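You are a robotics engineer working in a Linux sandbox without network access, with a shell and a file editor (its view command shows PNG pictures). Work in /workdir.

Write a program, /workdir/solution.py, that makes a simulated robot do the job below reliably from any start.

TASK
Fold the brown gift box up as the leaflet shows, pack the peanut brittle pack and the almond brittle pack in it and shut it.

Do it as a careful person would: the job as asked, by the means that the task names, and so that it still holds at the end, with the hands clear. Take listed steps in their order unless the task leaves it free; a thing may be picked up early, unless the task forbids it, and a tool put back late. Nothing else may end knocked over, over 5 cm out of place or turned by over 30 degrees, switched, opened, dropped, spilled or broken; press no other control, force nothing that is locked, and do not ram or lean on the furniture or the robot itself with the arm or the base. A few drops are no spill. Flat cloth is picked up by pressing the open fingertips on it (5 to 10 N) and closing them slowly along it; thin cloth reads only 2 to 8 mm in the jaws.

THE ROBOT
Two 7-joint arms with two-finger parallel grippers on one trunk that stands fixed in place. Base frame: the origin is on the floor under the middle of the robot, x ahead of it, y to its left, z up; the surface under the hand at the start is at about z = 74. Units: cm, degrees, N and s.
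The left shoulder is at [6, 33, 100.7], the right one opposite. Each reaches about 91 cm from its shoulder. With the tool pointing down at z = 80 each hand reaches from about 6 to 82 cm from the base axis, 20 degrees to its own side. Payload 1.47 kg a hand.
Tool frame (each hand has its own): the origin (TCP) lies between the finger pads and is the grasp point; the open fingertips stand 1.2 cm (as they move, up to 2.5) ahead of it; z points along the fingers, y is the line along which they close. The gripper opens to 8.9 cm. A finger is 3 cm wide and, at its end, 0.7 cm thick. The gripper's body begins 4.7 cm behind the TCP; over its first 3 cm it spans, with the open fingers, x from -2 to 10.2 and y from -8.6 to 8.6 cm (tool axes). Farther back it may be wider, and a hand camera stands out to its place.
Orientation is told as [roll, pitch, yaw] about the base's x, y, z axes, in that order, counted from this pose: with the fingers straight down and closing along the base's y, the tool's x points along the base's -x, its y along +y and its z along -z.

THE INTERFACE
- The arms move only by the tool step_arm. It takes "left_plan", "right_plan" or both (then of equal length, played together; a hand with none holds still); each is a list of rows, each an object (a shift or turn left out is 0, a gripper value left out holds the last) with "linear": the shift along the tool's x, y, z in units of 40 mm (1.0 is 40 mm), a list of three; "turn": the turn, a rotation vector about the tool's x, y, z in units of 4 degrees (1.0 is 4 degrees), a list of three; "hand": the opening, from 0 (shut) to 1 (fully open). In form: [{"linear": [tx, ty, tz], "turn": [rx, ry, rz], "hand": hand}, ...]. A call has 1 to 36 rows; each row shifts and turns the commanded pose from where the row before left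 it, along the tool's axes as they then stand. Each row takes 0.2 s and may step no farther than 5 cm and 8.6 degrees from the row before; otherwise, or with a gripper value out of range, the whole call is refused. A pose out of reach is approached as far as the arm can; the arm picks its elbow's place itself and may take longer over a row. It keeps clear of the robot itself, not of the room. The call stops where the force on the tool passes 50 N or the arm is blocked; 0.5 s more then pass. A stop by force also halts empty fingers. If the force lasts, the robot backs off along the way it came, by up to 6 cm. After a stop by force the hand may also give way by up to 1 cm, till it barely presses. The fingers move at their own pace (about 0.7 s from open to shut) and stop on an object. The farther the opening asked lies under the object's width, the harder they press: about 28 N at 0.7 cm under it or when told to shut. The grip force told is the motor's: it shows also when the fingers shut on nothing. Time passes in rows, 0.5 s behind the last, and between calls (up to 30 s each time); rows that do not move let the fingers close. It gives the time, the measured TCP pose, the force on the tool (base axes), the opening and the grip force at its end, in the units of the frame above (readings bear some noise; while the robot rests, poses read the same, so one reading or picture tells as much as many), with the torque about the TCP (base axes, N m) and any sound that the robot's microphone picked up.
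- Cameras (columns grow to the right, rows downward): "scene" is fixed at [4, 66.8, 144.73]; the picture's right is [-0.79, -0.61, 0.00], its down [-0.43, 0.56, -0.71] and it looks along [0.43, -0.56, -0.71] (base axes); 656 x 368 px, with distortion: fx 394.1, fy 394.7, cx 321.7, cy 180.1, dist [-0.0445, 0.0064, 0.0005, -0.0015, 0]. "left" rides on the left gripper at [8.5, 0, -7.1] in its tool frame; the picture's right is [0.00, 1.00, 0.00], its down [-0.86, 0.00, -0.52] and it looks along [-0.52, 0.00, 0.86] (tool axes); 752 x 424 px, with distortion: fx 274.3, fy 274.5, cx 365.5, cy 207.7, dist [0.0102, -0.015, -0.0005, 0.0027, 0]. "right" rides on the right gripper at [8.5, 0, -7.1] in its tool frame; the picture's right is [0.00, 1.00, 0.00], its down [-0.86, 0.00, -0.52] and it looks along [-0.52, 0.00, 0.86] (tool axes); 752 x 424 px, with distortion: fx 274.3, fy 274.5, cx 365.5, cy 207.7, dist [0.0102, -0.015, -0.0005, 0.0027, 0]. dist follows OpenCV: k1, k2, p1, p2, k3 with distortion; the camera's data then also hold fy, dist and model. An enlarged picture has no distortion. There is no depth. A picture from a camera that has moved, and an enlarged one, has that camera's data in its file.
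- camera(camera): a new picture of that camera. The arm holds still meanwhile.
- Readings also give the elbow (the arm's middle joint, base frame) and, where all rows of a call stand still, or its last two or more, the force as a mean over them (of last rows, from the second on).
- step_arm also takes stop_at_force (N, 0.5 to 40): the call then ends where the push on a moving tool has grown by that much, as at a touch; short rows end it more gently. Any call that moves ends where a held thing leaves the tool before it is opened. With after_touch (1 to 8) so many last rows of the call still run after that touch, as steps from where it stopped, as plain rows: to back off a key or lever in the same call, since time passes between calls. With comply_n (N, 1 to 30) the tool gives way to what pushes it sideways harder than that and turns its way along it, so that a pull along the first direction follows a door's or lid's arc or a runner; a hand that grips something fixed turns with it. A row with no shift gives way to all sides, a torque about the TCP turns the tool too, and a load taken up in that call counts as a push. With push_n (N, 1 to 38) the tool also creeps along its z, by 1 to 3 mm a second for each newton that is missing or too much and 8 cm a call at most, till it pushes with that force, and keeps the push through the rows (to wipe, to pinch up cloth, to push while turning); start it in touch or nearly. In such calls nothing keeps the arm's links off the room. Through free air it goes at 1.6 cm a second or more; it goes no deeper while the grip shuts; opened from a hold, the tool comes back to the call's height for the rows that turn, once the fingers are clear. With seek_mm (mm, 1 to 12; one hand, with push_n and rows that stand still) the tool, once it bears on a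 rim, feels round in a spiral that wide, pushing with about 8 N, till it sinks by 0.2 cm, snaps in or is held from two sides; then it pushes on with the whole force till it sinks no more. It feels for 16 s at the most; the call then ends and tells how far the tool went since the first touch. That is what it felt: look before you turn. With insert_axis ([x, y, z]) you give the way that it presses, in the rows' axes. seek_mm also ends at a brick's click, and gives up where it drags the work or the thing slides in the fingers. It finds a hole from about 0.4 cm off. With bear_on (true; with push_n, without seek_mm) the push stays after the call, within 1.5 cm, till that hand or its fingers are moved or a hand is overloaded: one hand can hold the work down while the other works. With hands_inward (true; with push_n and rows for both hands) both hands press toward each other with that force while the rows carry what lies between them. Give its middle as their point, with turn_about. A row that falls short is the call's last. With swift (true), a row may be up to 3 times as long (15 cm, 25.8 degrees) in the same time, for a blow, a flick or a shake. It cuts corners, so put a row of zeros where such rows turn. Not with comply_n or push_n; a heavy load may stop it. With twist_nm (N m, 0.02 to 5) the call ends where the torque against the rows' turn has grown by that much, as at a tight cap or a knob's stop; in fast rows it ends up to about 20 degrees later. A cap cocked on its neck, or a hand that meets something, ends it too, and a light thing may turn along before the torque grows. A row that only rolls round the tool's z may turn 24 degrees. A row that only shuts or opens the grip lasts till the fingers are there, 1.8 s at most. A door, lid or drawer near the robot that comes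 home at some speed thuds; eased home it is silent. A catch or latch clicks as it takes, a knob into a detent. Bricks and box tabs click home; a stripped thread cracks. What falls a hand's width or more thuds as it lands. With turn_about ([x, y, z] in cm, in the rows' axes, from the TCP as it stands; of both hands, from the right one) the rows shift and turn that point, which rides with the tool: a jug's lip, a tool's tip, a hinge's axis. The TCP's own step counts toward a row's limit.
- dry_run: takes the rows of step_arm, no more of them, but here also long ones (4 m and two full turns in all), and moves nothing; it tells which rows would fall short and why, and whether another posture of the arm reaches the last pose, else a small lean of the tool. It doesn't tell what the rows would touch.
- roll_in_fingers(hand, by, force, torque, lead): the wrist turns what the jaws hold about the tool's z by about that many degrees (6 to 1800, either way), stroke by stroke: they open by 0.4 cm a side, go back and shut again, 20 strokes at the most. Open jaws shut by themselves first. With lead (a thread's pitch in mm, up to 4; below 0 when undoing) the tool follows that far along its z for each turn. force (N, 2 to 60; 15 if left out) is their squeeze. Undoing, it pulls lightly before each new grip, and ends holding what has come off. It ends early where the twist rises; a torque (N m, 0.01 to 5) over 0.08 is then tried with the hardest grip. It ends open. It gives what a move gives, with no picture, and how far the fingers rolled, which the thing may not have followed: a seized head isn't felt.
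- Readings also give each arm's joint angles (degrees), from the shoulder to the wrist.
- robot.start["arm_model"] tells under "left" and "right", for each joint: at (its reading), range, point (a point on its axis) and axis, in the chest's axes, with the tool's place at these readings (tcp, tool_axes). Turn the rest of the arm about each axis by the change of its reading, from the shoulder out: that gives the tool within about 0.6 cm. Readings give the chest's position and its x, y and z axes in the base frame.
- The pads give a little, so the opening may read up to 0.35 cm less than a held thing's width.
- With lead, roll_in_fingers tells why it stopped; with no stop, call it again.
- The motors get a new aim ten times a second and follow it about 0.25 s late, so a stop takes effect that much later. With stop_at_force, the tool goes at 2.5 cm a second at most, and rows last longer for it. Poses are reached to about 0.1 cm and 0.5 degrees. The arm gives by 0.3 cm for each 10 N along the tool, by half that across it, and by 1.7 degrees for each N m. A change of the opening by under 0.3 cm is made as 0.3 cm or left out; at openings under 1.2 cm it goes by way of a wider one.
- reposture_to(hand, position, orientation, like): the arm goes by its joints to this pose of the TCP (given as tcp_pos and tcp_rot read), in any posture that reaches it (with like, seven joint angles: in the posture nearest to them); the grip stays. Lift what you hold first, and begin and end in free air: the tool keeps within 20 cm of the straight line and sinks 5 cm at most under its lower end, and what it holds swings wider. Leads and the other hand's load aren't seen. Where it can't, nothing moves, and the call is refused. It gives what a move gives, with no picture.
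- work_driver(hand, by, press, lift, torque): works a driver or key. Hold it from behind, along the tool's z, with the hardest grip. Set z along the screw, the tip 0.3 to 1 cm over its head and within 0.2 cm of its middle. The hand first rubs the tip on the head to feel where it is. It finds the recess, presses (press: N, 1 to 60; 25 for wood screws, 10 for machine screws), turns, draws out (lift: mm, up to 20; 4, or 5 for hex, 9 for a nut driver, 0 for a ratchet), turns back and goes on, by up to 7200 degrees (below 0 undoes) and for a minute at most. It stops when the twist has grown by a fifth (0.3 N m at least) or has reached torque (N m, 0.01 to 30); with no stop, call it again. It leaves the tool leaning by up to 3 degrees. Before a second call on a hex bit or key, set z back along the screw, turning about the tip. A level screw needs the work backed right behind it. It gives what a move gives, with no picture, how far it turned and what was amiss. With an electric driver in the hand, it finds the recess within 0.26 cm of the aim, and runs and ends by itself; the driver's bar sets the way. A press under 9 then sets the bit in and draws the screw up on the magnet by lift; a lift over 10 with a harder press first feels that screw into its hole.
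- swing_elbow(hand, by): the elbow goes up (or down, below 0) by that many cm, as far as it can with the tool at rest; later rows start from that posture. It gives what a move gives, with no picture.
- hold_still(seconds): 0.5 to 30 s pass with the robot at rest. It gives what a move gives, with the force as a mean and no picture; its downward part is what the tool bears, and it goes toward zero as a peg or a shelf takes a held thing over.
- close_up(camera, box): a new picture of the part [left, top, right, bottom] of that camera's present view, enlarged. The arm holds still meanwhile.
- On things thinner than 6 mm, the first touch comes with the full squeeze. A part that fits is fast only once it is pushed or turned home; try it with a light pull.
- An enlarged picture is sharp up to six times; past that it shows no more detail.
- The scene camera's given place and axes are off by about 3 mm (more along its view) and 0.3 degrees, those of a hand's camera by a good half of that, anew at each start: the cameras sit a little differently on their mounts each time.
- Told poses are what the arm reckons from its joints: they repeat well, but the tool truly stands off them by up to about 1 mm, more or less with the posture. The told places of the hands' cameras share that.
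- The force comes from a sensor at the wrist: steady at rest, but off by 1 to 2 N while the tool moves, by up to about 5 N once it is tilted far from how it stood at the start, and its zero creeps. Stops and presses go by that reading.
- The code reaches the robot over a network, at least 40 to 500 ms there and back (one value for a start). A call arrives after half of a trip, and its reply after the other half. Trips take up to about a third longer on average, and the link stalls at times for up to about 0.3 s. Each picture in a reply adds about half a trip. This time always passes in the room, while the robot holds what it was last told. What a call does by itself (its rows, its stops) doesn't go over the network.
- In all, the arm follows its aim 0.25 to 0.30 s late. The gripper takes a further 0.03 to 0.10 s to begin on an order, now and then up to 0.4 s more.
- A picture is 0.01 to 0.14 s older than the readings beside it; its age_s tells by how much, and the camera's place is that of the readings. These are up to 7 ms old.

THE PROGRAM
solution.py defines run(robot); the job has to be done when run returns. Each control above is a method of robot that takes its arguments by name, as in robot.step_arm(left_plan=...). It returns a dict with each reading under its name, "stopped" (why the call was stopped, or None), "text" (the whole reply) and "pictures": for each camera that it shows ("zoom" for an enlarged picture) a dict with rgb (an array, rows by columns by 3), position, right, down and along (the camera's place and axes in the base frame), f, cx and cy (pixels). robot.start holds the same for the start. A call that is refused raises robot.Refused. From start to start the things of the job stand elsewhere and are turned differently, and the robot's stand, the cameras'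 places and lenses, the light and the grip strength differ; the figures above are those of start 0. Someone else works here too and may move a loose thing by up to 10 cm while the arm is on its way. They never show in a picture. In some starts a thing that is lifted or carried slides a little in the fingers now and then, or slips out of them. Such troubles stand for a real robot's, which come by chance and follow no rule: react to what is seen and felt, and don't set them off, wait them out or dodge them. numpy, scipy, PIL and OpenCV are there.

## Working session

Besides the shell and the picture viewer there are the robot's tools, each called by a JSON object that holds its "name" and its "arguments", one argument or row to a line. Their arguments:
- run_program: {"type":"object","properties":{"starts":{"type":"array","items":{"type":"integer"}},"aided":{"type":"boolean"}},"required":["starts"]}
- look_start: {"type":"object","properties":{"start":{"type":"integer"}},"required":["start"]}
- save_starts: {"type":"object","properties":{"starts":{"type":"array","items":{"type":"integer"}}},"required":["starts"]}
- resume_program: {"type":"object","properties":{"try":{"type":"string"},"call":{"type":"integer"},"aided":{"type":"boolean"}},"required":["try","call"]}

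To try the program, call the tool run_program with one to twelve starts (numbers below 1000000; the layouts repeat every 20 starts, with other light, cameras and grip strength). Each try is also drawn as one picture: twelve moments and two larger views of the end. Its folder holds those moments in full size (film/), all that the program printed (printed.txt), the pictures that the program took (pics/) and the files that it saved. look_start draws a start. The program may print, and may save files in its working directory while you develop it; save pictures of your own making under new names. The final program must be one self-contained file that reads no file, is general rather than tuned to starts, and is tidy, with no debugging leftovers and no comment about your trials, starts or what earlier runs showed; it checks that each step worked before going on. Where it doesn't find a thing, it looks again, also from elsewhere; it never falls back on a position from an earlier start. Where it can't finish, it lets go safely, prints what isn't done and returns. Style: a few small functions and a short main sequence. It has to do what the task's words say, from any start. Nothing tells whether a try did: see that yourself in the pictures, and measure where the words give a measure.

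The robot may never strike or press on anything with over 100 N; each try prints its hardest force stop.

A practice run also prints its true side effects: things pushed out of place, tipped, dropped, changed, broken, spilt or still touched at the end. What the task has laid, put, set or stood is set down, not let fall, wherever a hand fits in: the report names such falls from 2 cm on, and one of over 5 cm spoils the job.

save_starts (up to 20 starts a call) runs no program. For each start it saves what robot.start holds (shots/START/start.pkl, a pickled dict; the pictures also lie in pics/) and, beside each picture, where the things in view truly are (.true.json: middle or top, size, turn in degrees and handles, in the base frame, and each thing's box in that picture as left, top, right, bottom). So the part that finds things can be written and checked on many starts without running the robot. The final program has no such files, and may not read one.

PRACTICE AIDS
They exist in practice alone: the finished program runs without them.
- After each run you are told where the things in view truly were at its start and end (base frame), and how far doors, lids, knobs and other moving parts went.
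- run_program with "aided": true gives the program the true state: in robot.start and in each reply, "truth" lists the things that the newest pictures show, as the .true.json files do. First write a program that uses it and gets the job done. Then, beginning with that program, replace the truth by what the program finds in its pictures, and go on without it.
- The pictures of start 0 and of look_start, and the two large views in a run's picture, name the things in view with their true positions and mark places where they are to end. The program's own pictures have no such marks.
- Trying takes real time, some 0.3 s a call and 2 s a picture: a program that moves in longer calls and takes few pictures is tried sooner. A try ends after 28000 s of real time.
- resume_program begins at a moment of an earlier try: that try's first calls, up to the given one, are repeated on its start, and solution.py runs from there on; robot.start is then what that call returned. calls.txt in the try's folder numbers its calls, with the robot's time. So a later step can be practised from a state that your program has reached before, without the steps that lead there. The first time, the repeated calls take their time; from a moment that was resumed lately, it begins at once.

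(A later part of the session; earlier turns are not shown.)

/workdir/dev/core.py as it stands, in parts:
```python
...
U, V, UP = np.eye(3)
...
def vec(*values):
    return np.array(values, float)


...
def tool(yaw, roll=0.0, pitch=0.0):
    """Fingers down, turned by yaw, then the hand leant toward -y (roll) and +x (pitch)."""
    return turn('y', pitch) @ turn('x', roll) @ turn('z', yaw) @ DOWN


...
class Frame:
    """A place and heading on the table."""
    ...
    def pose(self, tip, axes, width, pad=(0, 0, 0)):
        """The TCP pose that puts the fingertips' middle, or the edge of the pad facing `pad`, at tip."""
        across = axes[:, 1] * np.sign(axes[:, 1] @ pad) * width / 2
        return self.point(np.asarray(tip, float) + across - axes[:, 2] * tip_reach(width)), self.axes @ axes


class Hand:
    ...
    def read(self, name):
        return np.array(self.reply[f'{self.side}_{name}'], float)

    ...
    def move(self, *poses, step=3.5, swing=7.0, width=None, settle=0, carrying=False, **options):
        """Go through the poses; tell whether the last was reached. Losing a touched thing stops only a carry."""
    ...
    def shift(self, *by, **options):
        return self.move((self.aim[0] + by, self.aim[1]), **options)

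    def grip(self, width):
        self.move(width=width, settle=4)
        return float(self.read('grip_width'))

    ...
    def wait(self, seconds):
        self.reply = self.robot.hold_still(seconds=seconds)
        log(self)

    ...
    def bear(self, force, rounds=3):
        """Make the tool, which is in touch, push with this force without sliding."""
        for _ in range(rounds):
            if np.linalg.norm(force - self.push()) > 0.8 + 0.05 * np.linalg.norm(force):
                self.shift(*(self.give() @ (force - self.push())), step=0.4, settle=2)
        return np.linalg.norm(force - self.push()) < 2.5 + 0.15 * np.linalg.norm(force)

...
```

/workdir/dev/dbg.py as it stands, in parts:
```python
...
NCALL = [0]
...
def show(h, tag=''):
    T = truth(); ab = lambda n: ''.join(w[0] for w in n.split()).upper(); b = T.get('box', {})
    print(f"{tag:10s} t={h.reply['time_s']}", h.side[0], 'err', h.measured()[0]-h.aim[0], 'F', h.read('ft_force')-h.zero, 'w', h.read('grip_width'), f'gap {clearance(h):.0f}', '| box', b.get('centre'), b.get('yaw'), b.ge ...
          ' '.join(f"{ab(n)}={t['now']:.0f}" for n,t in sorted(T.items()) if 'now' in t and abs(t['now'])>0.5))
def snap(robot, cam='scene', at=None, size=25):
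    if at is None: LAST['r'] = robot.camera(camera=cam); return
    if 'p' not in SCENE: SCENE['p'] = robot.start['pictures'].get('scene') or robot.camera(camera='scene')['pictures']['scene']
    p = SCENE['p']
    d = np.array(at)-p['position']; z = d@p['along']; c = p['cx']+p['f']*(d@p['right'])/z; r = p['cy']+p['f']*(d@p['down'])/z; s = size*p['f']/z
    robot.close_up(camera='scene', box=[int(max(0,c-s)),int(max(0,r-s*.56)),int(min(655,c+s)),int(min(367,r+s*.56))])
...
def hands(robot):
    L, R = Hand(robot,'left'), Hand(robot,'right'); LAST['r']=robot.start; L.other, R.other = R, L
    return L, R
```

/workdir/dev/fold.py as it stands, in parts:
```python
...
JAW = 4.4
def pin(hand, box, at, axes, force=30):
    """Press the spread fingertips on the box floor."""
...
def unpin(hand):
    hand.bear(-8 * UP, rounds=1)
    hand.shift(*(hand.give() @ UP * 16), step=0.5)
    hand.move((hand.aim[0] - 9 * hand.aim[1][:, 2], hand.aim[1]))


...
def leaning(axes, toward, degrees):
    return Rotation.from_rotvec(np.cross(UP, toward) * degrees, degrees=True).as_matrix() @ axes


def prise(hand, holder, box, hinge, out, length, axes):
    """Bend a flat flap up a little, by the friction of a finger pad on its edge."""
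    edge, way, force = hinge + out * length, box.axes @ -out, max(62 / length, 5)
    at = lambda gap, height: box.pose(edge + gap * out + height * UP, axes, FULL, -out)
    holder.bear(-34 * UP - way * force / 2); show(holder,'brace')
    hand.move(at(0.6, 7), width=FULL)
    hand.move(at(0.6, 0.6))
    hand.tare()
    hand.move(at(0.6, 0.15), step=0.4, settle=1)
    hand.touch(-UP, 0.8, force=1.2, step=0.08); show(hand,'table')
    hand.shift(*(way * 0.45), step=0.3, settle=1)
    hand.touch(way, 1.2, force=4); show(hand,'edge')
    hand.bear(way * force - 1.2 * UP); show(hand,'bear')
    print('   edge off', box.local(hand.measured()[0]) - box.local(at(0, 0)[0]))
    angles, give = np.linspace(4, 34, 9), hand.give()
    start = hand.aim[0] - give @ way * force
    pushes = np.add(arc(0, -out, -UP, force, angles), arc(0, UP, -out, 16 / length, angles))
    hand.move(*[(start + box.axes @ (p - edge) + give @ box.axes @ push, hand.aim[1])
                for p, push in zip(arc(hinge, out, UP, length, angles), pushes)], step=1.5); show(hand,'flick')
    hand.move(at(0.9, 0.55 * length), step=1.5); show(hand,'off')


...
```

{"name": "resume_program", "arguments": {
  "try": "runs/025_start4",
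  "call": 102,
  "aided": true
}}

```text
start 4: the program ran to its end; ended at 236 s after 49 calls; force stops 0; side effects: gift box is still touched; picture: runs/026_start4/film.png
truly, at the start (base frame, cm): brown gift box middle [48.0, 19.1, 74.1], turned 3.0 degrees; peanut brittle pack middle [43.7, -24.6, 75.7], turned 22.0 degrees; brown gift box inside top [48.0, 19.2, 74.3], turned 3.0 degrees; almond brittle pack middle [52.4, -21.2, 75.7], turned 22.0 degrees; brittle board middle [48.1, -22.9, 74.4], turned 22.0 degrees; brown gift box left side middle [37.1, 18.5, 74.1], turned to 0.0 degrees (shut 90.0, open 0.0); brown gift box front wall middle [48.5, 9.2, 74.1], turned to -0.0 degrees (shut 90.0, open 0.0); brown gift box left front ear middle [37.6, 8.4, 74.1], turned to -0.0 degrees (shut 90.0, open 0.0); brown gift box wall top middle [48.6, 6.6, 74.1], turned to -0.0 degrees (shut 90.0, open 0.0); brown gift box back wall middle [47.5, 29.0, 74.1], turned to -0.0 degrees (shut 90.0, open 0.0); brown gift box left back ear middle [36.6, 28.4, 74.1], turned to 0.0 degrees (shut 90.0, open 0.0); brown gift box inner wall middle [48.8, 4.0, 74.1], turned to 0.0 degrees (shut 90.0, open 0.0); brown gift box right side middle [58.9, 19.6, 74.1], turned to 0.0 degrees (shut 90.0, open 0.0); brown gift box right front ear middle [59.4, 9.5, 74.1], turned to -0.0 degrees (shut 90.0, open 0.0); brown gift box right back ear middle [58.4, 29.5, 74.1], turned to 0.0 degrees (shut 90.0, open 0.0); brown gift box lid middle [47.0, 38.4, 74.1], turned to 0.0 degrees (shut 90.0, open 0.0)
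truly, at the end (base frame, cm): brown gift box middle [47.9, 19.2, 74.1], turned 3.0 degrees; peanut brittle pack middle [43.7, -24.6, 75.7], turned 22.0 degrees; brown gift box inside top [47.9, 19.4, 74.3], turned 3.0 degrees; almond brittle pack middle [52.4, -21.2, 75.7], turned 22.0 degrees; brown gift box wall top middle [48.6, 6.7, 74.2], turned to -0.0 degrees (shut 90.0, open 0.0); brown gift box inner wall middle [48.7, 4.1, 74.3], turned to 0.1 degrees (shut 90.0, open 0.0); brown gift box front wall middle [48.4, 9.3, 74.2], turned to 0.8 degrees (shut 90.0, open 0.0); brown gift box back wall middle [47.4, 29.1, 74.2], turned to 0.0 degrees (shut 90.0, open 0.0); brown gift box left back ear middle [40.9, 26.2, 76.9], turned to 88.9 degrees (shut 90.0, open 0.0); brown gift box right back ear middle [54.2, 26.8, 76.9], turned to 90.0 degrees (shut 90.0, open 0.0); brown gift box left front ear middle [41.9, 11.5, 77.0], turned to 89.2 degrees (shut 90.0, open 0.0); brown gift box left side middle [38.8, 18.7, 76.4], turned to 77.3 degrees (shut 90.0, open 0.0); brown gift box right side middle [57.1, 19.7, 76.4], turned to 76.2 degrees (shut 90.0, open 0.0); brown gift box right front ear middle [54.7, 12.2, 77.0], turned to 89.3 degrees (shut 90.0, open 0.0); brown gift box lid middle [46.9, 38.5, 74.2], turned to -0.0 degrees (shut 90.0, open 0.0); brown gift box left lid wing middle [37.0, 38.3, 74.2], turned to 0.0 degrees (shut 90.0, open 0.0)
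truly, parts that move: brown gift box left side turns from 90 (shut) to 0 (open) degrees: 0 at the start, 0 to 137.4 on the way, 77.3 at the end; brown gift box front wall turns from 90 (shut) to 0 (open) degrees: -0 at the start, -0 to 13.3 on the way, 0.8 at the end; brown gift box left front ear turns from 90 (shut) to 0 (open) degrees: -0 at the start, -6.2 to 156.3 on the way, 89.2 at the end; brown gift box wall top turns from 90 (shut) to 0 (open) degrees: -0 at the start, -0.3 to 14 on the way, -0 at the end; brown gift box back wall turns from 90 (shut) to 0 (open) degrees: -0 at the start, -0 to -0 on the way, 0 at the end; brown gift box left back ear turns from 90 (shut) to 0 (open) degrees: 0 at the start, -6.2 to 155.6 on the way, 88.9 at the end; brown gift box inner wall turns from 90 (shut) to 0 (open) degrees: 0 at the start, -0.2 to 12.9 on the way, 0.1 at the end; brown gift box right side turns from 90 (shut) to 0 (open) degrees: 0 at the start, 0 to 134.7 on the way, 76.2 at the end
BE=90 RFE=89 RS=76
brace      t=188.5 l err [0.48 0.21 0.79] F [-0.6  3.3 35. ] w 6.4 gap 12 | box [47.9, 19.2, 74.1] 3.0 0 LBE=89 LFE=89 LS=77 RBE=90 RFE=89 RS=76
table      t=221.3 r err [-0.13  0.05  0.21] F [0.  0.5 2.8] w 8.88 gap 8 | box [47.9, 19.2, 74.1] 3.0 0 LBE=89 LFE=89 LS=77 RBE=90 RFE=89 RS=76
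edge       t=224.9 r err [-0.11 -0.28  0.16] F [-1.  -5.1  3.9] w 8.88 gap 8 | box [47.9, 19.2, 74.1] 3.0 0 LBE=89 LFE=89 LS=77 RBE=90 RFE=89 RS=76
bear       t=226.3 r err [ 0.06 -0.77 -0.13] F [  0.9 -10.1   0.8] w 8.91 gap 8 | box [47.9, 19.2, 74.1] 3.0 0 LBE=89 LFE=89 LS=77 RBE=90 RFE=89 RS=76
   edge off [-0.12 -0.17 -0.02]
flick2     t=227.3 r err [ 0.03 -0.78 -0.24] F [ -0.5 -10.6   0.3] w 8.91 gap 8 | box [47.9, 19.2, 74.1] 3.0 0 FW=1 IW=1 LBE=89 LFE=89 LS=77 RBE=90 RFE=89 RS=76 WT=1
       [-0.11 -0.14  0.3 ]
flick4     t=228.3 r err [ 0.05 -0.78 -0.2 ] F [ -0.2 -10.3   0.3] w 8.91 gap 8 | box [47.9, 19.2, 74.1] 3.0 0 FW=2 IW=2 LBE=89 LFE=89 LS=77 RBE=90 RFE=89 RS=76 WT=3
       [-0.1  -0.13  0.64]
flick7     t=229.2 r err [ 0.04 -0.74 -0.12] F [ 1.1 -9.5  0.9] w 8.91 gap 7 | box [47.9, 19.2, 74.1] 3.0 0 FW=3 IW=4 LBE=89 LFE=89 LS=77 RBE=90 RFE=89 RS=76 WT=4
       [-0.12 -0.05  1.16]
flick10    t=230.2 r err [ 0.07 -0.69 -0.14] F [ 1.3 -9.5  1.1] w 8.91 gap 7 | box [47.9, 19.2, 74.1] 3.0 0 FW=4 IW=6 LBE=89 LFE=89 LS=77 RBE=90 RFE=89 RS=76 WT=6
       [-0.11  0.06  1.59]
flick14    t=231.2 r err [ 0.08 -0.63 -0.08] F [ 0.7 -9.6  1.7] w 8.91 gap 7 | box [47.9, 19.2, 74.1] 3.0 0 FW=6 IW=8 LBE=89 LFE=89 LS=77 RBE=90 RFE=89 RS=76 WT=8
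       [-0.12  0.23  2.23]
flick18    t=232.2 r err [ 0.09 -0.56 -0.01] F [ 1.7 -7.9  1.5] w 8.91 gap 7 | box [47.9, 19.2, 74.1] 3.0 0 FW=8 IW=9 LBE=89 LFE=89 LS=77 RBE=90 RFE=89 RS=76 WT=10
       [-0.13  0.46  2.87]
flick23    t=233.2 r err [ 0.11 -0.5  -0.04] F [ 2.  -7.7  1.7] w 8.91 gap 7 | box [47.9, 19.2, 74.1] 3.0 0 FW=11 IW=11 LBE=89 LFE=89 LS=77 RBE=90 RFE=89 RS=76 WT=12
       [-0.12  0.76  3.53]
flick28    t=234.2 r err [ 0.04 -0.39  0.02] F [ 1.8 -6.6  1.7] w 8.91 gap 7 | box [47.9, 19.2, 74.1] 3.0 0 FW=13 IW=13 LBE=89 LFE=89 LS=77 RBE=90 RFE=89 RS=76 WT=14
       [-0.21  1.19  4.25]
flick34    t=235.2 r err [-0.19  0.09  0.13] F [0.1 0.1 0.2] w 8.88 gap 6 | box [47.9, 19.2, 74.1] 3.0 0 FW=1 LBE=89 LFE=89 LS=77 RBE=90 RFE=89 RS=76
       [-0.43  2.12  5.12]
off        t=236.2 r err [-0.16  0.    0.16] F [0.1 0.3 0.2] w 8.88 gap 9 | box [47.9, 19.2, 74.1] 3.0 0 FW=1 LBE=89 LFE=89 LS=77 RBE=90 RFE=89 RS=76
```

```bash
cd /workdir; python3 - <<'EOF'
s=open('dev/fold.py').read()
s=s.replace("def prise(hand, holder, box, hinge, out, length, axes):","def prise(hand, holder, box, hinge, out, length, axes, angle=34):")
s=s.replace("np.linspace(4, 34, 9)","np.linspace(4, angle, 9)")
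open('dev/fold.py','w').write(s)
EOF
cat > dev/e2.py <<'EOF'
def run(robot):
    L, R = hands(robot)
    box = Frame(47.9,19.2,3.0)
    show(L,'start')
    out = -V
    axes = leaning(tool(180), out, 3.3)
    prise(R, L, box, vec(0,-12.5,0), out, 4.45, axes, 42)
    at = lambda x, z, w=6: box.pose((0,-7.65-x,z), axes, w, V)
    R.move(at(10.5,2.5), width=6, settle=1)
    R.move(at(10,0.3)); show(R,'low')
    for x,z in [(9.1,0.3),(8.6,1.3),(7.9,2.4),(6.8,3.1),(5.5,3.6),(4,3.8),(2.5,3.8),(1,3.8),(0.2,3.8)]:
        R.move(at(x,z), step=1); show(R,f'{x},{z}')
    snap(robot,'right')
    R.wait(3)
    R.move(at(6,3.8)); show(R,'back')
    R.move(at(6,11)); show(R,'up')
    snap(robot,'right')
    print('CALL', NCALL)
EOF
cat dev/core.py dev/dbg.py dev/fold.py dev/e2.py > solution.py
```

```text
(no output)
```

{"name": "resume_program", "arguments": {
  "try": "runs/025_start4",
  "call": 102,
  "aided": true
}}

```text
start 4: the program ran to its end; ended at 227 s after 34 calls; force stops 0; side effects: gift box is still touched; picture: runs/027_start4/film.png
truly, at the start (base frame, cm): brown gift box middle [48.0, 19.1, 74.1], turned 3.0 degrees; peanut brittle pack middle [43.7, -24.6, 75.7], turned 22.0 degrees; brown gift box inside top [48.0, 19.2, 74.3], turned 3.0 degrees; almond brittle pack middle [52.4, -21.2, 75.7], turned 22.0 degrees; brittle board middle [48.1, -22.9, 74.4], turned 22.0 degrees; brown gift box left side middle [37.1, 18.5, 74.1], turned to 0.0 degrees (shut 90.0, open 0.0); brown gift box front wall middle [48.5, 9.2, 74.1], turned to -0.0 degrees (shut 90.0, open 0.0); brown gift box left front ear middle [37.6, 8.4, 74.1], turned to -0.0 degrees (shut 90.0, open 0.0); brown gift box wall top middle [48.6, 6.6, 74.1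], turned to -0.0 degrees (shut 90.0, open 0.0); brown gift box back wall middle [47.5, 29.0, 74.1], turned to -0.0 degrees (shut 90.0, open 0.0); brown gift box left back ear middle [36.6, 28.4, 74.1], turned to 0.0 degrees (shut 90.0, open 0.0); brown gift box inner wall middle [48.8, 4.0, 74.1], turned to 0.0 degrees (shut 90.0, open 0.0); brown gift box right side middle [58.9, 19.6, 74.1], turned to 0.0 degrees (shut 90.0, open 0.0); brown gift box right front ear middle [59.4, 9.5, 74.1], turned to -0.0 degrees (shut 90.0, open 0.0); brown gift box right back ear middle [58.4, 29.5, 74.1], turned to 0.0 degrees (shut 90.0, open 0.0); brown gift box lid middle [47.0, 38.4, 74.1], turned to 0.0 degrees (shut 90.0, open 0.0)
truly, at the end (base frame, cm): brown gift box middle [47.9, 19.1, 74.1], turned 3.0 degrees; peanut brittle pack middle [43.7, -24.6, 75.7], turned 22.0 degrees; brown gift box inside top [47.9, 19.3, 74.3], turned 3.0 degrees; almond brittle pack middle [52.4, -21.2, 75.7], turned 22.0 degrees; brown gift box back wall middle [47.4, 29.1, 74.1], turned to 0.0 degrees (shut 90.0, open 0.0); brown gift box left back ear middle [40.9, 26.2, 76.9], turned to 88.9 degrees (shut 90.0, open 0.0); brown gift box right back ear middle [54.3, 26.8, 76.9], turned to 90.0 degrees (shut 90.0, open 0.0); brown gift box left side middle [38.8, 18.7, 76.4], turned to 77.3 degrees (shut 90.0, open 0.0); brown gift box right side middle [57.1, 19.6, 76.4], turned to 76.2 degrees (shut 90.0, open 0.0); brown gift box inner wall middle [48.6, 5.3, 76.2], turned to 55.0 degrees (shut 90.0, open 0.0); brown gift box left front ear middle [42.0, 11.5, 77.0], turned to 89.2 degrees (shut 90.0, open 0.0); brown gift box right front ear middle [54.7, 12.1, 77.0], turned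 to 89.4 degrees (shut 90.0, open 0.0); brown gift box front wall middle [48.4, 9.2, 74.2], turned to 0.1 degrees (shut 90.0, open 0.0); brown gift box wall top middle [48.6, 6.7, 74.2], turned to 5.8 degrees (shut 90.0, open 0.0); brown gift box lid middle [46.9, 38.5, 74.1], turned to -0.0 degrees (shut 90.0, open 0.0); brown gift box left lid wing middle [37.0, 38.2, 74.2], turned to 0.0 degrees (shut 90.0, open 0.0)
truly, parts that move: brown gift box left side turns from 90 (shut) to 0 (open) degrees: 0 at the start, 0 to 77.3 on the way, 77.3 at the end; brown gift box front wall turns from 90 (shut) to 0 (open) degrees: -0 at the start, -0 to 11.8 on the way, 0.1 at the end; brown gift box left front ear turns from 90 (shut) to 0 (open) degrees: -0 at the start, -0 to 89.2 on the way, 89.2 at the end; brown gift box wall top turns from 90 (shut) to 0 (open) degrees: -0 at the start, -0 to 19.9 on the way, 5.8 at the end; brown gift box back wall turns from 90 (shut) to 0 (open) degrees: -0 at the start, -0 to -0 on the way, 0 at the end; brown gift box left back ear turns from 90 (shut) to 0 (open) degrees: 0 at the start, 0 to 88.9 on the way, 88.9 at the end; brown gift box inner wall turns from 90 (shut) to 0 (open) degrees: 0 at the start, 0 to 102.5 on the way, 55 at the end; brown gift box right side turns from 90 (shut) to 0 (open) degrees: 0 at the start, 0 to 76.3 on the way, 76.2 at the end
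 0 LBE=89 LFE=89 LS=77 RBE=90 RFE=89 RS=76
bear       t=206.7 r err [ 0.17 -1.12 -0.32] F [  1.2 -13.6   1.4] w 8.91 gap 8 | box [47.9, 19.2, 74.1] 3.0 0 LBE=89 LFE=89 LS=77 RBE=90 RFE=89 RS=76
   edge off [ 0.   -0.16 -0.06]
flick      t=209.1 r err [ 0.35 -1.04 -0.01] F [  1.9 -13.6   5.5] w 8.91 gap 7 | box [47.9, 19.2, 74.1] 3.0 0 IW=21 LBE=89 LFE=89 LS=77 RBE=90 RFE=89 RS=76 WT=16
off        t=210.8 r err [-0.05 -0.01  0.07] F [-0.3 -0.1  0. ] w 8.88 gap 8 | box [47.9, 19.2, 74.1] 3.0 0 IW=5 LBE=89 LFE=89 LS=77 RBE=90 RFE=89 RS=76 WT=2
low        t=212.7 r err [-0.07  0.02  0.13] F [-0.1  0.   0.4] w 5.97 gap 11 | box [47.9, 19.2, 74.1] 3.0 0 IW=5 LBE=89 LFE=89 LS=77 RBE=90 RFE=89 RS=76 WT=2
9.1,0.3    t=213.5 r err [-0.04 -0.33 -0.04] F [-1.4 -5.4  0.2] w 6.08 gap 10 | box [47.9, 19.2, 74.1] 3.0 0 IW=5 LBE=89 LFE=89 LS=77 RBE=90 RFE=89 RS=76 WT=2
8.6,1.3    t=214.5 r err [-0.03 -0.62 -0.09] F [-1.2 -9.3  1.1] w 6.16 gap 10 | box [47.9, 19.2, 74.1] 3.0 0 FW=1 IW=10 LBE=89 LFE=89 LS=77 RBE=90 RFE=89 RS=76 WT=7
7.9,2.4    t=215.5 r err [ 0.03 -0.71 -0.04] F [ -2.2 -11.    2.9] w 6.16 gap 10 | box [47.9, 19.2, 74.1] 3.0 0 IW=20 LBE=89 LFE=89 LS=77 RBE=90 RFE=89 RS=76 WT=16
6.8,3.1    t=216.5 r err [ 0.07 -0.29  0.1 ] F [ 0.5 -5.2  2.3] w 6.08 gap 8 | box [47.9, 19.2, 74.1] 3.0 0 FW=3 IW=41 LBE=89 LFE=89 LS=77 RBE=90 RFE=89 RS=76 WT=19
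5.5,3.6    t=217.5 r err [ 0.05 -0.28  0.16] F [ 0.9 -3.8  1.7] w 6.05 gap 7 | box [47.9, 19.2, 74.1] 3.0 0 FW=8 IW=53 LBE=89 LFE=89 LS=77 RBE=90 RFE=89 RS=76 WT=19
4,3.8      t=218.4 r err [ 0.04 -0.25  0.05] F [-0.5 -4.6  1.4] w 6.05 gap 6 | box [47.9, 19.2, 74.1] 3.0 0 FW=12 IW=77 LBE=89 LFE=89 LS=77 RBE=90 RFE=89 RS=76 WT=20
2.5,3.8    t=219.4 r err [ 0.06 -0.2   0.14] F [ 0.3 -3.6  1. ] w 6.05 gap 4 | box [47.9, 19.2, 74.1] 3.0 0 FW=12 IW=102 LBE=89 LFE=89 LS=77 RBE=90 RFE=89 RS=76 WT=19
1,3.8      t=220.4 r err [-0.12  0.02  0.09] F [ 0.2 -0.1 -0.2] w 5.97 gap 3 | box [47.9, 19.2, 74.1] 3.0 0 IW=56 LBE=89 LFE=89 LS=77 RBE=90 RFE=89 RS=76 WT=6
0.2,3.8    t=221.2 r err [-0.12 -0.    0.07] F [-0.1 -0.3 -0.6] w 5.97 gap 2 | box [47.9, 19.2, 74.1] 3.0 0 IW=55 LBE=89 LFE=89 LS=77 RBE=90 RFE=89 RS=76 WT=6
back       t=225.8 r err [-0.14  0.05  0.16] F [-0.1  0.3 -0.3] w 5.97 gap 7 | box [47.9, 19.2, 74.1] 3.0 0 IW=55 LBE=89 LFE=89 LS=77 RBE=90 RFE=89 RS=76 WT=6
up         t=227.2 r err [-0.05 -0.02  0.16] F [0.  0.3 0. ] w 5.97 gap 9 | box [47.9, 19.1, 74.1] 3.0 0 IW=55 LBE=89 LFE=89 LS=77 RBE=90 RFE=89 RS=76 WT=6
CALL [32]
```

```bash
cd /workdir; cat > dev/e2.py <<'EOF'
def run(robot):
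    L, R = hands(robot)
    box = Frame(47.9,19.2,3.0)
    show(L,'start')
    out = -V
    unpin(L)
    pin(L, box, (0,2.5), tool(270,-35), 30); show(L,'pin')
    prise(R, L, box, vec(0,-12.5,0), out, 4.45, leaning(tool(180), out, 3.3), 48)
    print('CALL', NCALL)
    at = lambda x, z, lean, w=JAW: box.pose((0,-7.65-x,z), leaning(tool(180), out, lean), w, V)
    R.move(at(10.5,2.5,10), width=JAW, settle=1)
    R.move(at(10,0.35,10)); show(R,'low')
    path = [(9.1,0.4,10),(8.2,1.2,20),(7.1,1.8,30),(5.9,2.2,35)] + [(6.3*np.cos(np.radians(a)), 6.3*np.sin(np.radians(a)), 35-(a-20)/4) for a in (30,40,55,70,85,100)]
    for p in path:
        R.move(at(*p), step=1); show(R,'%.1f,%.1f'%p[:2])
    snap(robot,'right')
    R.wait(2)
    R.move(at(3,6,15),at(6,5,15)); show(R,'back')
    R.move(at(6,11,10)); show(R,'up')
    snap(robot,'right')
    print('CALL', NCALL)
EOF
cat dev/core.py dev/dbg.py dev/fold.py dev/e2.py > solution.py
```

```text
(no output)
```

{"name": "resume_program", "arguments": {
  "try": "runs/025_start4",
  "call": 102,
  "aided": true
}}

```text
start 4: the program ran to its end; ended at 234 s after 42 calls; force stops 0; side effects: gift box is still touched; picture: runs/028_start4/film.png
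truly, at the start (base frame, cm): brown gift box middle [48.0, 19.1, 74.1], turned 3.0 degrees; peanut brittle pack middle [43.7, -24.6, 75.7], turned 22.0 degrees; brown gift box inside top [48.0, 19.2, 74.3], turned 3.0 degrees; almond brittle pack middle [52.4, -21.2, 75.7], turned 22.0 degrees; brittle board middle [48.1, -22.9, 74.4], turned 22.0 degrees; brown gift box left side middle [37.1, 18.5, 74.1], turned to 0.0 degrees (shut 90.0, open 0.0); brown gift box front wall middle [48.5, 9.2, 74.1], turned to -0.0 degrees (shut 90.0, open 0.0); brown gift box left front ear middle [37.6, 8.4, 74.1], turned to -0.0 degrees (shut 90.0, open 0.0); brown gift box wall top middle [48.6, 6.6, 74.1], turned to -0.0 degrees (shut 90.0, open 0.0); brown gift box back wall middle [47.5, 29.0, 74.1], turned to -0.0 degrees (shut 90.0, open 0.0); brown gift box left back ear middle [36.6, 28.4, 74.1], turned to 0.0 degrees (shut 90.0, open 0.0); brown gift box inner wall middle [48.8, 4.0, 74.1], turned to 0.0 degrees (shut 90.0, open 0.0); brown gift box right side middle [58.9, 19.6, 74.1], turned to 0.0 degrees (shut 90.0, open 0.0); brown gift box right front ear middle [59.4, 9.5, 74.1], turned to -0.0 degrees (shut 90.0, open 0.0); brown gift box right back ear middle [58.4, 29.5, 74.1], turned to 0.0 degrees (shut 90.0, open 0.0); brown gift box lid middle [47.0, 38.4, 74.1], turned to 0.0 degrees (shut 90.0, open 0.0)
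truly, at the end (base frame, cm): brown gift box middle [47.9, 19.1, 74.1], turned 3.0 degrees; peanut brittle pack middle [43.7, -24.6, 75.7], turned 22.0 degrees; brown gift box inside top [47.9, 19.3, 74.3], turned 3.0 degrees; almond brittle pack middle [52.4, -21.2, 75.7], turned 22.0 degrees; brown gift box back wall middle [47.4, 29.0, 74.1], turned to 0.0 degrees (shut 90.0, open 0.0); brown gift box left back ear middle [40.9, 26.1, 76.9], turned to 88.9 degrees (shut 90.0, open 0.0); brown gift box inner wall middle [48.6, 7.3, 80.2], turned to 9.7 degrees (shut 90.0, open 0.0); brown gift box right back ear middle [54.3, 26.8, 77.0], turned to 90.0 degrees (shut 90.0, open 0.0); brown gift box left side middle [38.8, 18.6, 76.4], turned to 77.0 degrees (shut 90.0, open 0.0); brown gift box wall top middle [48.5, 8.4, 77.9], turned to 5.3 degrees (shut 90.0, open 0.0); brown gift box right side middle [57.2, 19.6, 76.3], turned to 75.0 degrees (shut 90.0, open 0.0); brown gift box front wall middle [48.4, 10.0, 75.9], turned to 50.4 degrees (shut 90.0, open 0.0); brown gift box left front ear middle [42.0, 11.4, 77.0], turned to 89.2 degrees (shut 90.0, open 0.0); brown gift box right front ear middle [54.8, 12.1, 77.1], turned to 89.4 degrees (shut 90.0, open 0.0); brown gift box lid middle [46.9, 38.4, 74.2], turned to -0.0 degrees (shut 90.0, open 0.0); brown gift box left lid wing middle [37.0, 38.2, 74.2], turned to 0.0 degrees (shut 90.0, open 0.0)
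truly, parts that move: brown gift box left side turns from 90 (shut) to 0 (open) degrees: 0 at the start, 0 to 77.3 on the way, 77 at the end; brown gift box front wall turns from 90 (shut) to 0 (open) degrees: -0 at the start, -0 to 94.5 on the way, 50.4 at the end; brown gift box left front ear turns from 90 (shut) to 0 (open) degrees: -0 at the start, -0 to 111.1 on the way, 89.2 at the end; brown gift box wall top turns from 90 (shut) to 0 (open) degrees: -0 at the start, -0 to 18 on the way, 5.3 at the end; brown gift box back wall turns from 90 (shut) to 0 (open) degrees: -0 at the start, -0 to -0 on the way, 0 at the end; brown gift box left back ear turns from 90 (shut) to 0 (open) degrees: 0 at the start, 0 to 88.9 on the way, 88.9 at the end; brown gift box inner wall turns from 90 (shut) to 0 (open) degrees: 0 at the start, 0 to 26.4 on the way, 9.7 at the end; brown gift box right side turns from 90 (shut) to 0 (open) degrees: 0 at the start, 0 to 76.3 on the way, 75 at the end
flick      t=215.7 r err [ 0.46 -0.88  0.21] F [  1.7 -13.2   6.8] w 8.91 gap 8 | box [47.9, 19.1, 74.1] 3.0 0 IW=26 LBE=89 LFE=89 LS=77 RBE=90 RFE=89 RS=76 WT=18
off        t=216.8 r err [-0.07  0.06  0.08] F [ 0.  -0.2 -0.2] w 8.88 gap 10 | box [47.9, 19.1, 74.1] 3.0 0 FW=1 IW=8 LBE=89 LFE=89 LS=77 RBE=90 RFE=89 RS=76 WT=3
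CALL [25]
low        t=218.8 r err [-0.05  0.02  0.07] F [-0.1 -0.3 -0.1] w 4.43 gap 14 | box [47.9, 19.1, 74.1] 3.0 0 FW=1 IW=8 LBE=89 LFE=89 LS=77 RBE=90 RFE=89 RS=76 WT=3
9.1,0.4    t=219.5 r err [-0.03 -0.22  0.02] F [-0.4 -4.2  0. ] w 4.51 gap 13 | box [47.9, 19.1, 74.1] 3.0 0 IW=8 LBE=89 LFE=89 LS=77 RBE=90 RFE=89 RS=76 WT=4
8.2,1.2    t=220.5 r err [ 0.04 -0.26  0.05] F [-0.1 -3.9  0.3] w 4.51 gap 13 | box [47.9, 19.1, 74.1] 3.0 0 FW=4 IW=16 LBE=89 LFE=89 LS=77 RBE=90 RFE=89 RS=76 WT=10
7.1,1.8    t=221.5 r err [-0.   -0.05  0.06] F [-1.1 -3.3 -0.5] w 4.48 gap 12 | box [47.9, 19.1, 74.1] 3.0 0 FW=11 IW=18 LBE=89 LFE=89 LS=77 RBE=90 RFE=89 RS=76 WT=12
5.9,2.2    t=222.6 r err [-0.09 -0.02  0.  ] F [-0.4 -3.5 -0.8] w 4.48 gap 12 | box [47.9, 19.1, 74.1] 3.0 0 FW=16 IW=20 LBE=89 LFE=89 LS=77 RBE=90 RFE=89 RS=76 WT=14
5.5,3.1    t=223.6 r err [-0.03 -0.01  0.03] F [-1.3 -1.8 -1.4] w 4.48 gap 11 | box [47.9, 19.1, 74.1] 3.0 0 FW=24 IW=18 LBE=89 LFE=89 LS=77 RBE=90 RFE=89 RS=76 WT=13
4.8,4.0    t=224.6 r err [-0.02 -0.06  0.05] F [-1.3 -2.5 -1.3] w 4.48 gap 11 | box [47.9, 19.1, 74.1] 3.0 0 FW=35 IW=14 LBE=89 LFE=89 LS=77 RBE=90 RFE=89 RS=76 WT=10
3.6,5.2    t=225.6 r err [-0.03 -0.09 -0.  ] F [ 0.  -2.6 -1.2] w 4.48 gap 10 | box [47.9, 19.1, 74.1] 3.0 0 FW=50 IW=13 LBE=89 LFE=89 LS=77 RBE=90 RFE=89 RS=76 WT=9
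2.2,5.9    t=226.6 r err [-0.04 -0.07  0.03] F [-0.7 -3.3  0.5] w 4.48 gap 9 | box [47.9, 19.1, 74.1] 3.0 0 FW=66 IW=13 LBE=89 LFE=89 LS=77 RBE=90 RFE=89 RS=76 WT=9
0.5,6.3    t=227.5 r err [-0.02 -0.07  0.01] F [-0.7 -2.8  0.1] w 4.48 gap 7 | box [47.9, 19.1, 74.1] 3.0 0 FW=81 IW=13 LBE=89 LFE=89 LS=77 RBE=90 RFE=89 RS=76 WT=9
-1.1,6.2   t=228.6 r err [-0.   -0.19  0.03] F [ 0.5 -4.2 -0.5] w 4.48 gap 6 | box [47.9, 19.1, 74.1] 3.0 0 FW=94 IW=13 LBE=89 LFE=110 LS=77 RBE=90 RFE=108 RS=76 WT=10
back       t=233.3 r err [-0.03  0.07  0.1 ] F [-0.2 -0.4 -0.3] w 4.43 gap 11 | box [47.9, 19.1, 74.1] 3.0 0 FW=50 IW=10 LBE=89 LFE=89 LS=77 RBE=90 RFE=89 RS=75 WT=5
up         t=234.2 r err [-0.08  0.07  0.01] F [ 0.5 -0.1 -0.8] w 4.43 gap 13 | box [47.9, 19.1, 74.1] 3.0 0 FW=50 IW=10 LBE=89 LFE=89 LS=77 RBE=90 RFE=89 RS=75 WT=5
CALL [40]
```

```bash
cd /workdir; tail -4 runs/028_start4/calls.txt; cat > dev/e2.py <<'EOF'
def run(robot):
    L, R = hands(robot)
    box = Frame(47.9,19.1,3.0)
    show(L,'start')
    L.bear(-30*UP); show(L,'pin')
    out = -V
    at = lambda x, z, lean, w=JAW: box.pose((0,-7.65-x,z), leaning(tool(180), out, lean), w, -V)
    R.move(at(7,11,10), width=JAW)
    R.move(at(6,5.5,10)); show(R,'lead')
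    path = [(2,7,10),(-0.5,7.6,10),(-2,7.2,10),(-2.8,6.3,10),(-3.2,5.3,10),(-3.2,4.3,10),(-3,3.4,8),(-2.8,2.5,5)]
    for p in path:
        R.move(at(*p), step=1); show(R,'%.1f,%.1f'%p[:2])
    snap(robot,'right')
    for w in (3.5,2.5,1.8,1.4,1.1,0.8):
        R.move(box.pose((0,-7.85,2), tool(180), w, V), width=w, settle=2); show(R,f'w{w}'); print(R.read('grip_force'))
    R.wait(2)
    snap(robot,'right')
    R.grip(4); show(R,'open')
    R.shift(0,0,9); show(R,'up')
    snap(robot,'right'); snap(robot,'left')
    print('CALL', NCALL)
EOF
cat dev/core.py dev/dbg.py dev/fold.py dev/e2.py > solution.py
```

```text
141 231.3 s hold_still
142 233.3 s step_arm
143 234.2 s step_arm
144 234.3 s camera
```

{"name": "resume_program", "arguments": {
  "try": "runs/028_start4",
  "call": 143,
  "aided": true
}}

```text
start 4: the program ran to its end; ended at 268 s after 25 calls; force stops 0; side effects: gift box is still touched; picture: runs/029_start4/film.png
truly, at the start (base frame, cm): brown gift box middle [48.0, 19.1, 74.1], turned 3.0 degrees; peanut brittle pack middle [43.7, -24.6, 75.7], turned 22.0 degrees; brown gift box inside top [48.0, 19.2, 74.3], turned 3.0 degrees; almond brittle pack middle [52.4, -21.2, 75.7], turned 22.0 degrees; brittle board middle [48.1, -22.9, 74.4], turned 22.0 degrees; brown gift box left side middle [37.1, 18.5, 74.1], turned to 0.0 degrees (shut 90.0, open 0.0); brown gift box front wall middle [48.5, 9.2, 74.1], turned to -0.0 degrees (shut 90.0, open 0.0); brown gift box left front ear middle [37.6, 8.4, 74.1], turned to -0.0 degrees (shut 90.0, open 0.0); brown gift box wall top middle [48.6, 6.6, 74.1], turned to -0.0 degrees (shut 90.0, open 0.0); brown gift box back wall middle [47.5, 29.0, 74.1], turned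 to -0.0 degrees (shut 90.0, open 0.0); brown gift box left back ear middle [36.6, 28.4, 74.1], turned to 0.0 degrees (shut 90.0, open 0.0); brown gift box inner wall middle [48.8, 4.0, 74.1], turned to 0.0 degrees (shut 90.0, open 0.0); brown gift box right side middle [58.9, 19.6, 74.1], turned to 0.0 degrees (shut 90.0, open 0.0); brown gift box right front ear middle [59.4, 9.5, 74.1], turned to -0.0 degrees (shut 90.0, open 0.0); brown gift box right back ear middle [58.4, 29.5, 74.1], turned to 0.0 degrees (shut 90.0, open 0.0); brown gift box lid middle [47.0, 38.4, 74.1], turned to 0.0 degrees (shut 90.0, open 0.0)
truly, at the end (base frame, cm): brown gift box middle [48.0, 19.3, 74.1], turned 3.0 degrees; peanut brittle pack middle [43.7, -24.6, 75.7], turned 22.0 degrees; brown gift box inside top [48.0, 19.5, 74.3], turned 3.0 degrees; almond brittle pack middle [52.4, -21.2, 75.7], turned 22.0 degrees; brown gift box back wall middle [47.4, 29.2, 74.1], turned to 0.0 degrees (shut 90.0, open 0.0); brown gift box left back ear middle [40.9, 26.3, 76.9], turned to 88.8 degrees (shut 90.0, open 0.0); brown gift box right back ear middle [54.3, 27.0, 77.0], turned to 90.0 degrees (shut 90.0, open 0.0); brown gift box inner wall middle [48.6, 7.8, 80.3], turned to 13.3 degrees (shut 90.0, open 0.0); brown gift box left side middle [38.8, 18.8, 76.4], turned to 76.4 degrees (shut 90.0, open 0.0); brown gift box wall top middle [48.6, 8.7, 78.0], turned to 5.3 degrees (shut 90.0, open 0.0); brown gift box right side middle [57.2, 19.9, 76.3], turned to 74.6 degrees (shut 90.0, open 0.0); brown gift box front wall middle [48.5, 10.3, 75.9], turned to 51.7 degrees (shut 90.0, open 0.0); brown gift box left front ear middle [42.0, 11.6, 77.0], turned to 89.2 degrees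 (shut 90.0, open 0.0); brown gift box right front ear middle [54.9, 12.4, 77.1], turned to 89.3 degrees (shut 90.0, open 0.0); brown gift box lid middle [46.9, 38.6, 74.2], turned to -0.0 degrees (shut 90.0, open 0.0); brown gift box left lid wing middle [37.0, 38.3, 74.2], turned to 0.0 degrees (shut 90.0, open 0.0)
truly, parts that move: brown gift box left side turns from 90 (shut) to 0 (open) degrees: 0 at the start, 0 to 77.3 on the way, 76.4 at the end; brown gift box front wall turns from 90 (shut) to 0 (open) degrees: -0 at the start, -0 to 94.5 on the way, 51.7 at the end; brown gift box left front ear turns from 90 (shut) to 0 (open) degrees: -0 at the start, -0 to 111.1 on the way, 89.2 at the end; brown gift box wall top turns from 90 (shut) to 0 (open) degrees: -0 at the start, -0 to 18 on the way, 5.3 at the end; brown gift box back wall turns from 90 (shut) to 0 (open) degrees: -0 at the start, -0 to -0 on the way, 0 at the end; brown gift box left back ear turns from 90 (shut) to 0 (open) degrees: 0 at the start, 0 to 88.9 on the way, 88.8 at the end; brown gift box inner wall turns from 90 (shut) to 0 (open) degrees: 0 at the start, 0 to 28.9 on the way, 13.3 at the end; brown gift box right side turns from 90 (shut) to 0 (open) degrees: 0 at the start, 0 to 76.3 on the way, 74.6 at the end
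3 -0.8  3.1] w 4.72 gap 9 | box [47.9, 19.1, 74.1] 3.0 0 FW=79 IW=17 LBE=89 LFE=89 LS=77 RBE=90 RFE=89 RS=75 WT=11
-2.8,6.3   t=242.8 r err [0.12 0.08 0.23] F [-0.1 -0.4  3.3] w 4.81 gap 8 | box [47.9, 19.1, 74.1] 3.0 0 FW=80 IW=19 LBE=89 LFE=89 LS=77 RBE=90 RFE=89 RS=75 WT=12
-3.2,5.3   t=244.3 r err [0.13 0.01 0.32] F [-0.8 -1.9  5.2] w 4.81 gap 7 | box [47.9, 19.1, 74.1] 3.0 0 FW=84 IW=13 LBE=89 LFE=89 LS=77 RBE=90 RFE=89 RS=75 WT=8
-3.2,4.3   t=245.1 r err [0.15 0.04 0.49] F [-0.5 -1.5  6.4] w 4.91 gap 6 | box [47.9, 19.1, 74.1] 3.0 0 FW=85 IW=12 LBE=89 LFE=89 LS=77 RBE=90 RFE=89 RS=75 WT=6
-3.0,3.4   t=246.6 r err [0.17 0.19 1.16] F [-3.8 -3.2 15.7] w 5.0 gap 6 | box [47.9, 19.1, 74.1] 3.0 0 FW=83 IW=17 LBE=89 LFE=89 LS=77 RBE=90 RFE=89 RS=75 WT=8
-2.8,2.5   t=247.3 r err [0.19 0.48 1.81] F [-6.9 -4.1 25.8] w 5.05 gap 6 | box [47.9, 19.1, 74.1] 3.0 0 FW=84 IW=20 LBE=89 LFE=89 LS=77 RBE=90 RFE=89 RS=75 WT=9
w3.5       t=248.6 r err [0.18 0.36 1.84] F [-6.8 -4.7 25.8] w 5.21 gap 4 | box [47.9, 19.1, 74.1] 3.0 0 FW=94 IW=17 LBE=89 LFE=111 LS=76 RBE=90 RFE=107 RS=75 WT=7
14.7
w2.5       t=249.8 r err [0.16 0.65 1.81] F [-5.2 -1.7 24.1] w 5.16 gap 4 | box [47.9, 19.1, 74.1] 3.0 0 FW=91 IW=19 LBE=89 LFE=94 LS=76 RBE=90 RFE=94 RS=75 WT=8
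14.7
w1.8       t=251.0 r err [0.19 0.68 1.78] F [-5.1 -1.7 23.9] w 5.16 gap 5 | box [47.9, 19.1, 74.1] 3.0 0 FW=87 IW=22 LBE=89 LFE=89 LS=76 RBE=90 RFE=89 RS=75 WT=10
15.4
w1.4       t=252.2 r err [0.18 0.53 1.74] F [-5.2 -2.4 23.2] w 5.16 gap 5 | box [47.9, 19.1, 74.1] 3.0 0 FW=83 IW=25 LBE=89 LFE=89 LS=76 RBE=90 RFE=89 RS=75 WT=12
14.8
w1.1       t=253.4 r err [0.18 0.49 1.7 ] F [-5.8 -3.1 23.7] w 5.16 gap 5 | box [47.9, 19.1, 74.1] 3.0 0 FW=80 IW=27 LBE=89 LFE=89 LS=76 RBE=90 RFE=89 RS=75 WT=13
14.9
w0.8       t=254.6 r err [0.18 0.47 1.65] F [-6.  -4.1 24.1] w 5.16 gap 5 | box [47.9, 19.1, 74.1] 3.0 0 FW=78 IW=28 LBE=89 LFE=89 LS=76 RBE=90 RFE=89 RS=75 WT=14
15.4
open       t=264.5 r err [0.22 0.58 2.28] F [-1.5 -1.8  5.1] w 4.43 gap 6 | box [48.0, 19.1, 74.1] 3.0 0 FW=84 IW=17 LBE=89 LFE=89 LS=76 RBE=90 RFE=89 RS=75 WT=8
   !! 266.1 right stopped in row 3 (right hand): the held thing left the tool; the commanded pose is now the measured one ['stopped in row 3 (right hand): the held thing left the tool; the commanded pose is now the measured one']
up         t=267.9 r err [ 0.03 -0.08  0.  ] F [-0.3  0.3 -0.7] w 3.97 gap 9 | box [48.0, 19.3, 74.1] 3.0 0 FW=52 IW=13 LBE=89 LFE=89 LS=76 RBE=90 RFE=89 RS=75 WT=5
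CALL [21]
```

```bash
cd /workdir; head -8 runs/029_start4/printed.txt; ls runs/029_start4/pics
```

```text
start      t=234.2 l err [0. 0. 0.] F [-2.   5.5 33.7] w 6.4 gap 13 | box [47.9, 19.1, 74.1] 3.0 0 FW=50 IW=10 LBE=89 LFE=89 LS=77 RBE=90 RFE=89 RS=75 WT=5
pin        t=235.4 l err [-0.03 -0.33 -0.08] F [ 0.7  0.6 30.1] w 6.32 gap 13 | box [47.9, 19.1, 74.1] 3.0 0 FW=50 IW=10 LBE=89 LFE=89 LS=77 RBE=90 RFE=89 RS=75 WT=5
lead       t=237.5 r err [ 0.14 -0.15  0.16] F [-2.2 -4.7  4.4] w 4.51 gap 15 | box [47.9, 19.1, 74.1] 3.0 0 FW=28 IW=25 LBE=89 LFE=89 LS=77 RBE=90 RFE=89 RS=75 WT=15
2.0,7.0    t=239.1 r err [0.14 0.01 0.17] F [-0.9 -1.9  2.9] w 4.67 gap 12 | box [47.9, 19.1, 74.1] 3.0 0 FW=59 IW=15 LBE=89 LFE=89 LS=77 RBE=90 RFE=89 RS=75 WT=8
-0.5,7.6   t=240.3 r err [0.1  0.04 0.17] F [-0.6 -1.3  2.5] w 4.67 gap 10 | box [47.9, 19.1, 74.1] 3.0 0 FW=73 IW=14 LBE=89 LFE=89 LS=77 RBE=90 RFE=89 RS=75 WT=8
-2.0,7.2   t=241.3 r err [0.1  0.06 0.25] F [ 0.3 -0.8  3.1] w 4.72 gap 9 | box [47.9, 19.1, 74.1] 3.0 0 FW=79 IW=17 LBE=89 LFE=89 LS=77 RBE=90 RFE=89 RS=75 WT=11
-2.8,6.3   t=242.8 r err [0.12 0.08 0.23] F [-0.1 -0.4  3.3] w 4.81 gap 8 | box [47.9, 19.1, 74.1] 3.0 0 FW=80 IW=19 LBE=89 LFE=89 LS=77 RBE=90 RFE=89 RS=75 WT=12
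-3.2,5.3   t=244.3 r err [0.13 0.01 0.32] F [-0.8 -1.9  5.2] w 4.81 gap 7 | box [47.9, 19.1, 74.1] 3.0 0 FW=84 IW=13 LBE=89 LFE=89 LS=77 RBE=90 RFE=89 RS=75 WT=8
189_right.json
189_right.png
198_right.json
198_right.png
203_right.json
203_right.png
204_left.json
204_left.png
```

View /workdir/runs/029_start4/film.png

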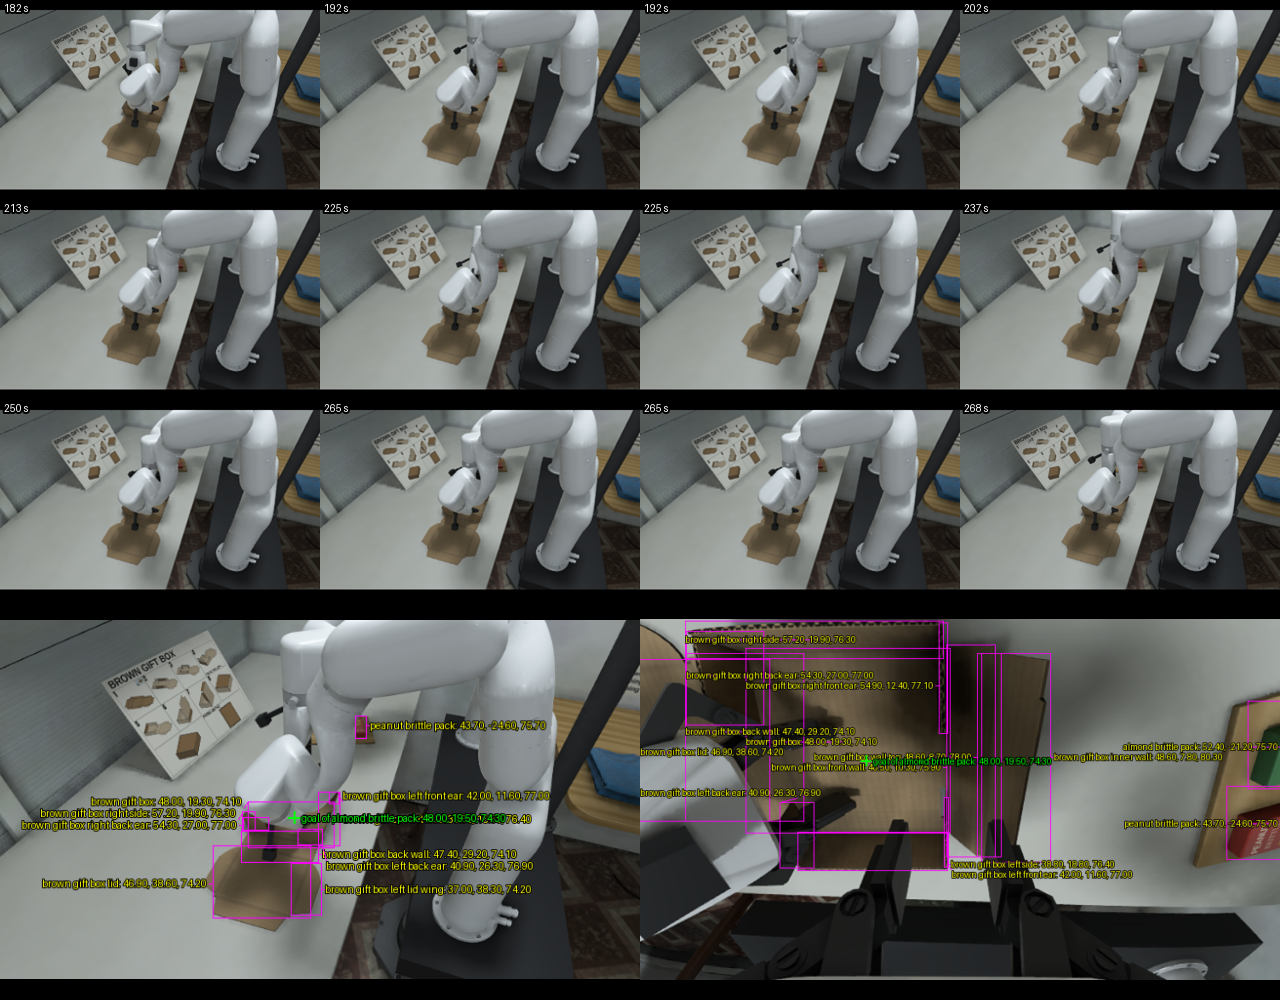

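```bash
cd /workdir; sed -i 's/R.move(at(7,11,10), width=JAW)/R.move(at(8.5,11,10), width=JAW)/; s/R.move(at(6,5.5,10)); show(R,.lead.)/R.move(at(8.5,5.5,10)); show(R,"lead")/; s/path = \[(2,7,10)/path = [(5,5.7,10),(2.5,7,10)/' dev/e2.py; cat dev/core.py dev/dbg.py dev/fold.py dev/e2.py > solution.py
```

```text
(no output)
```

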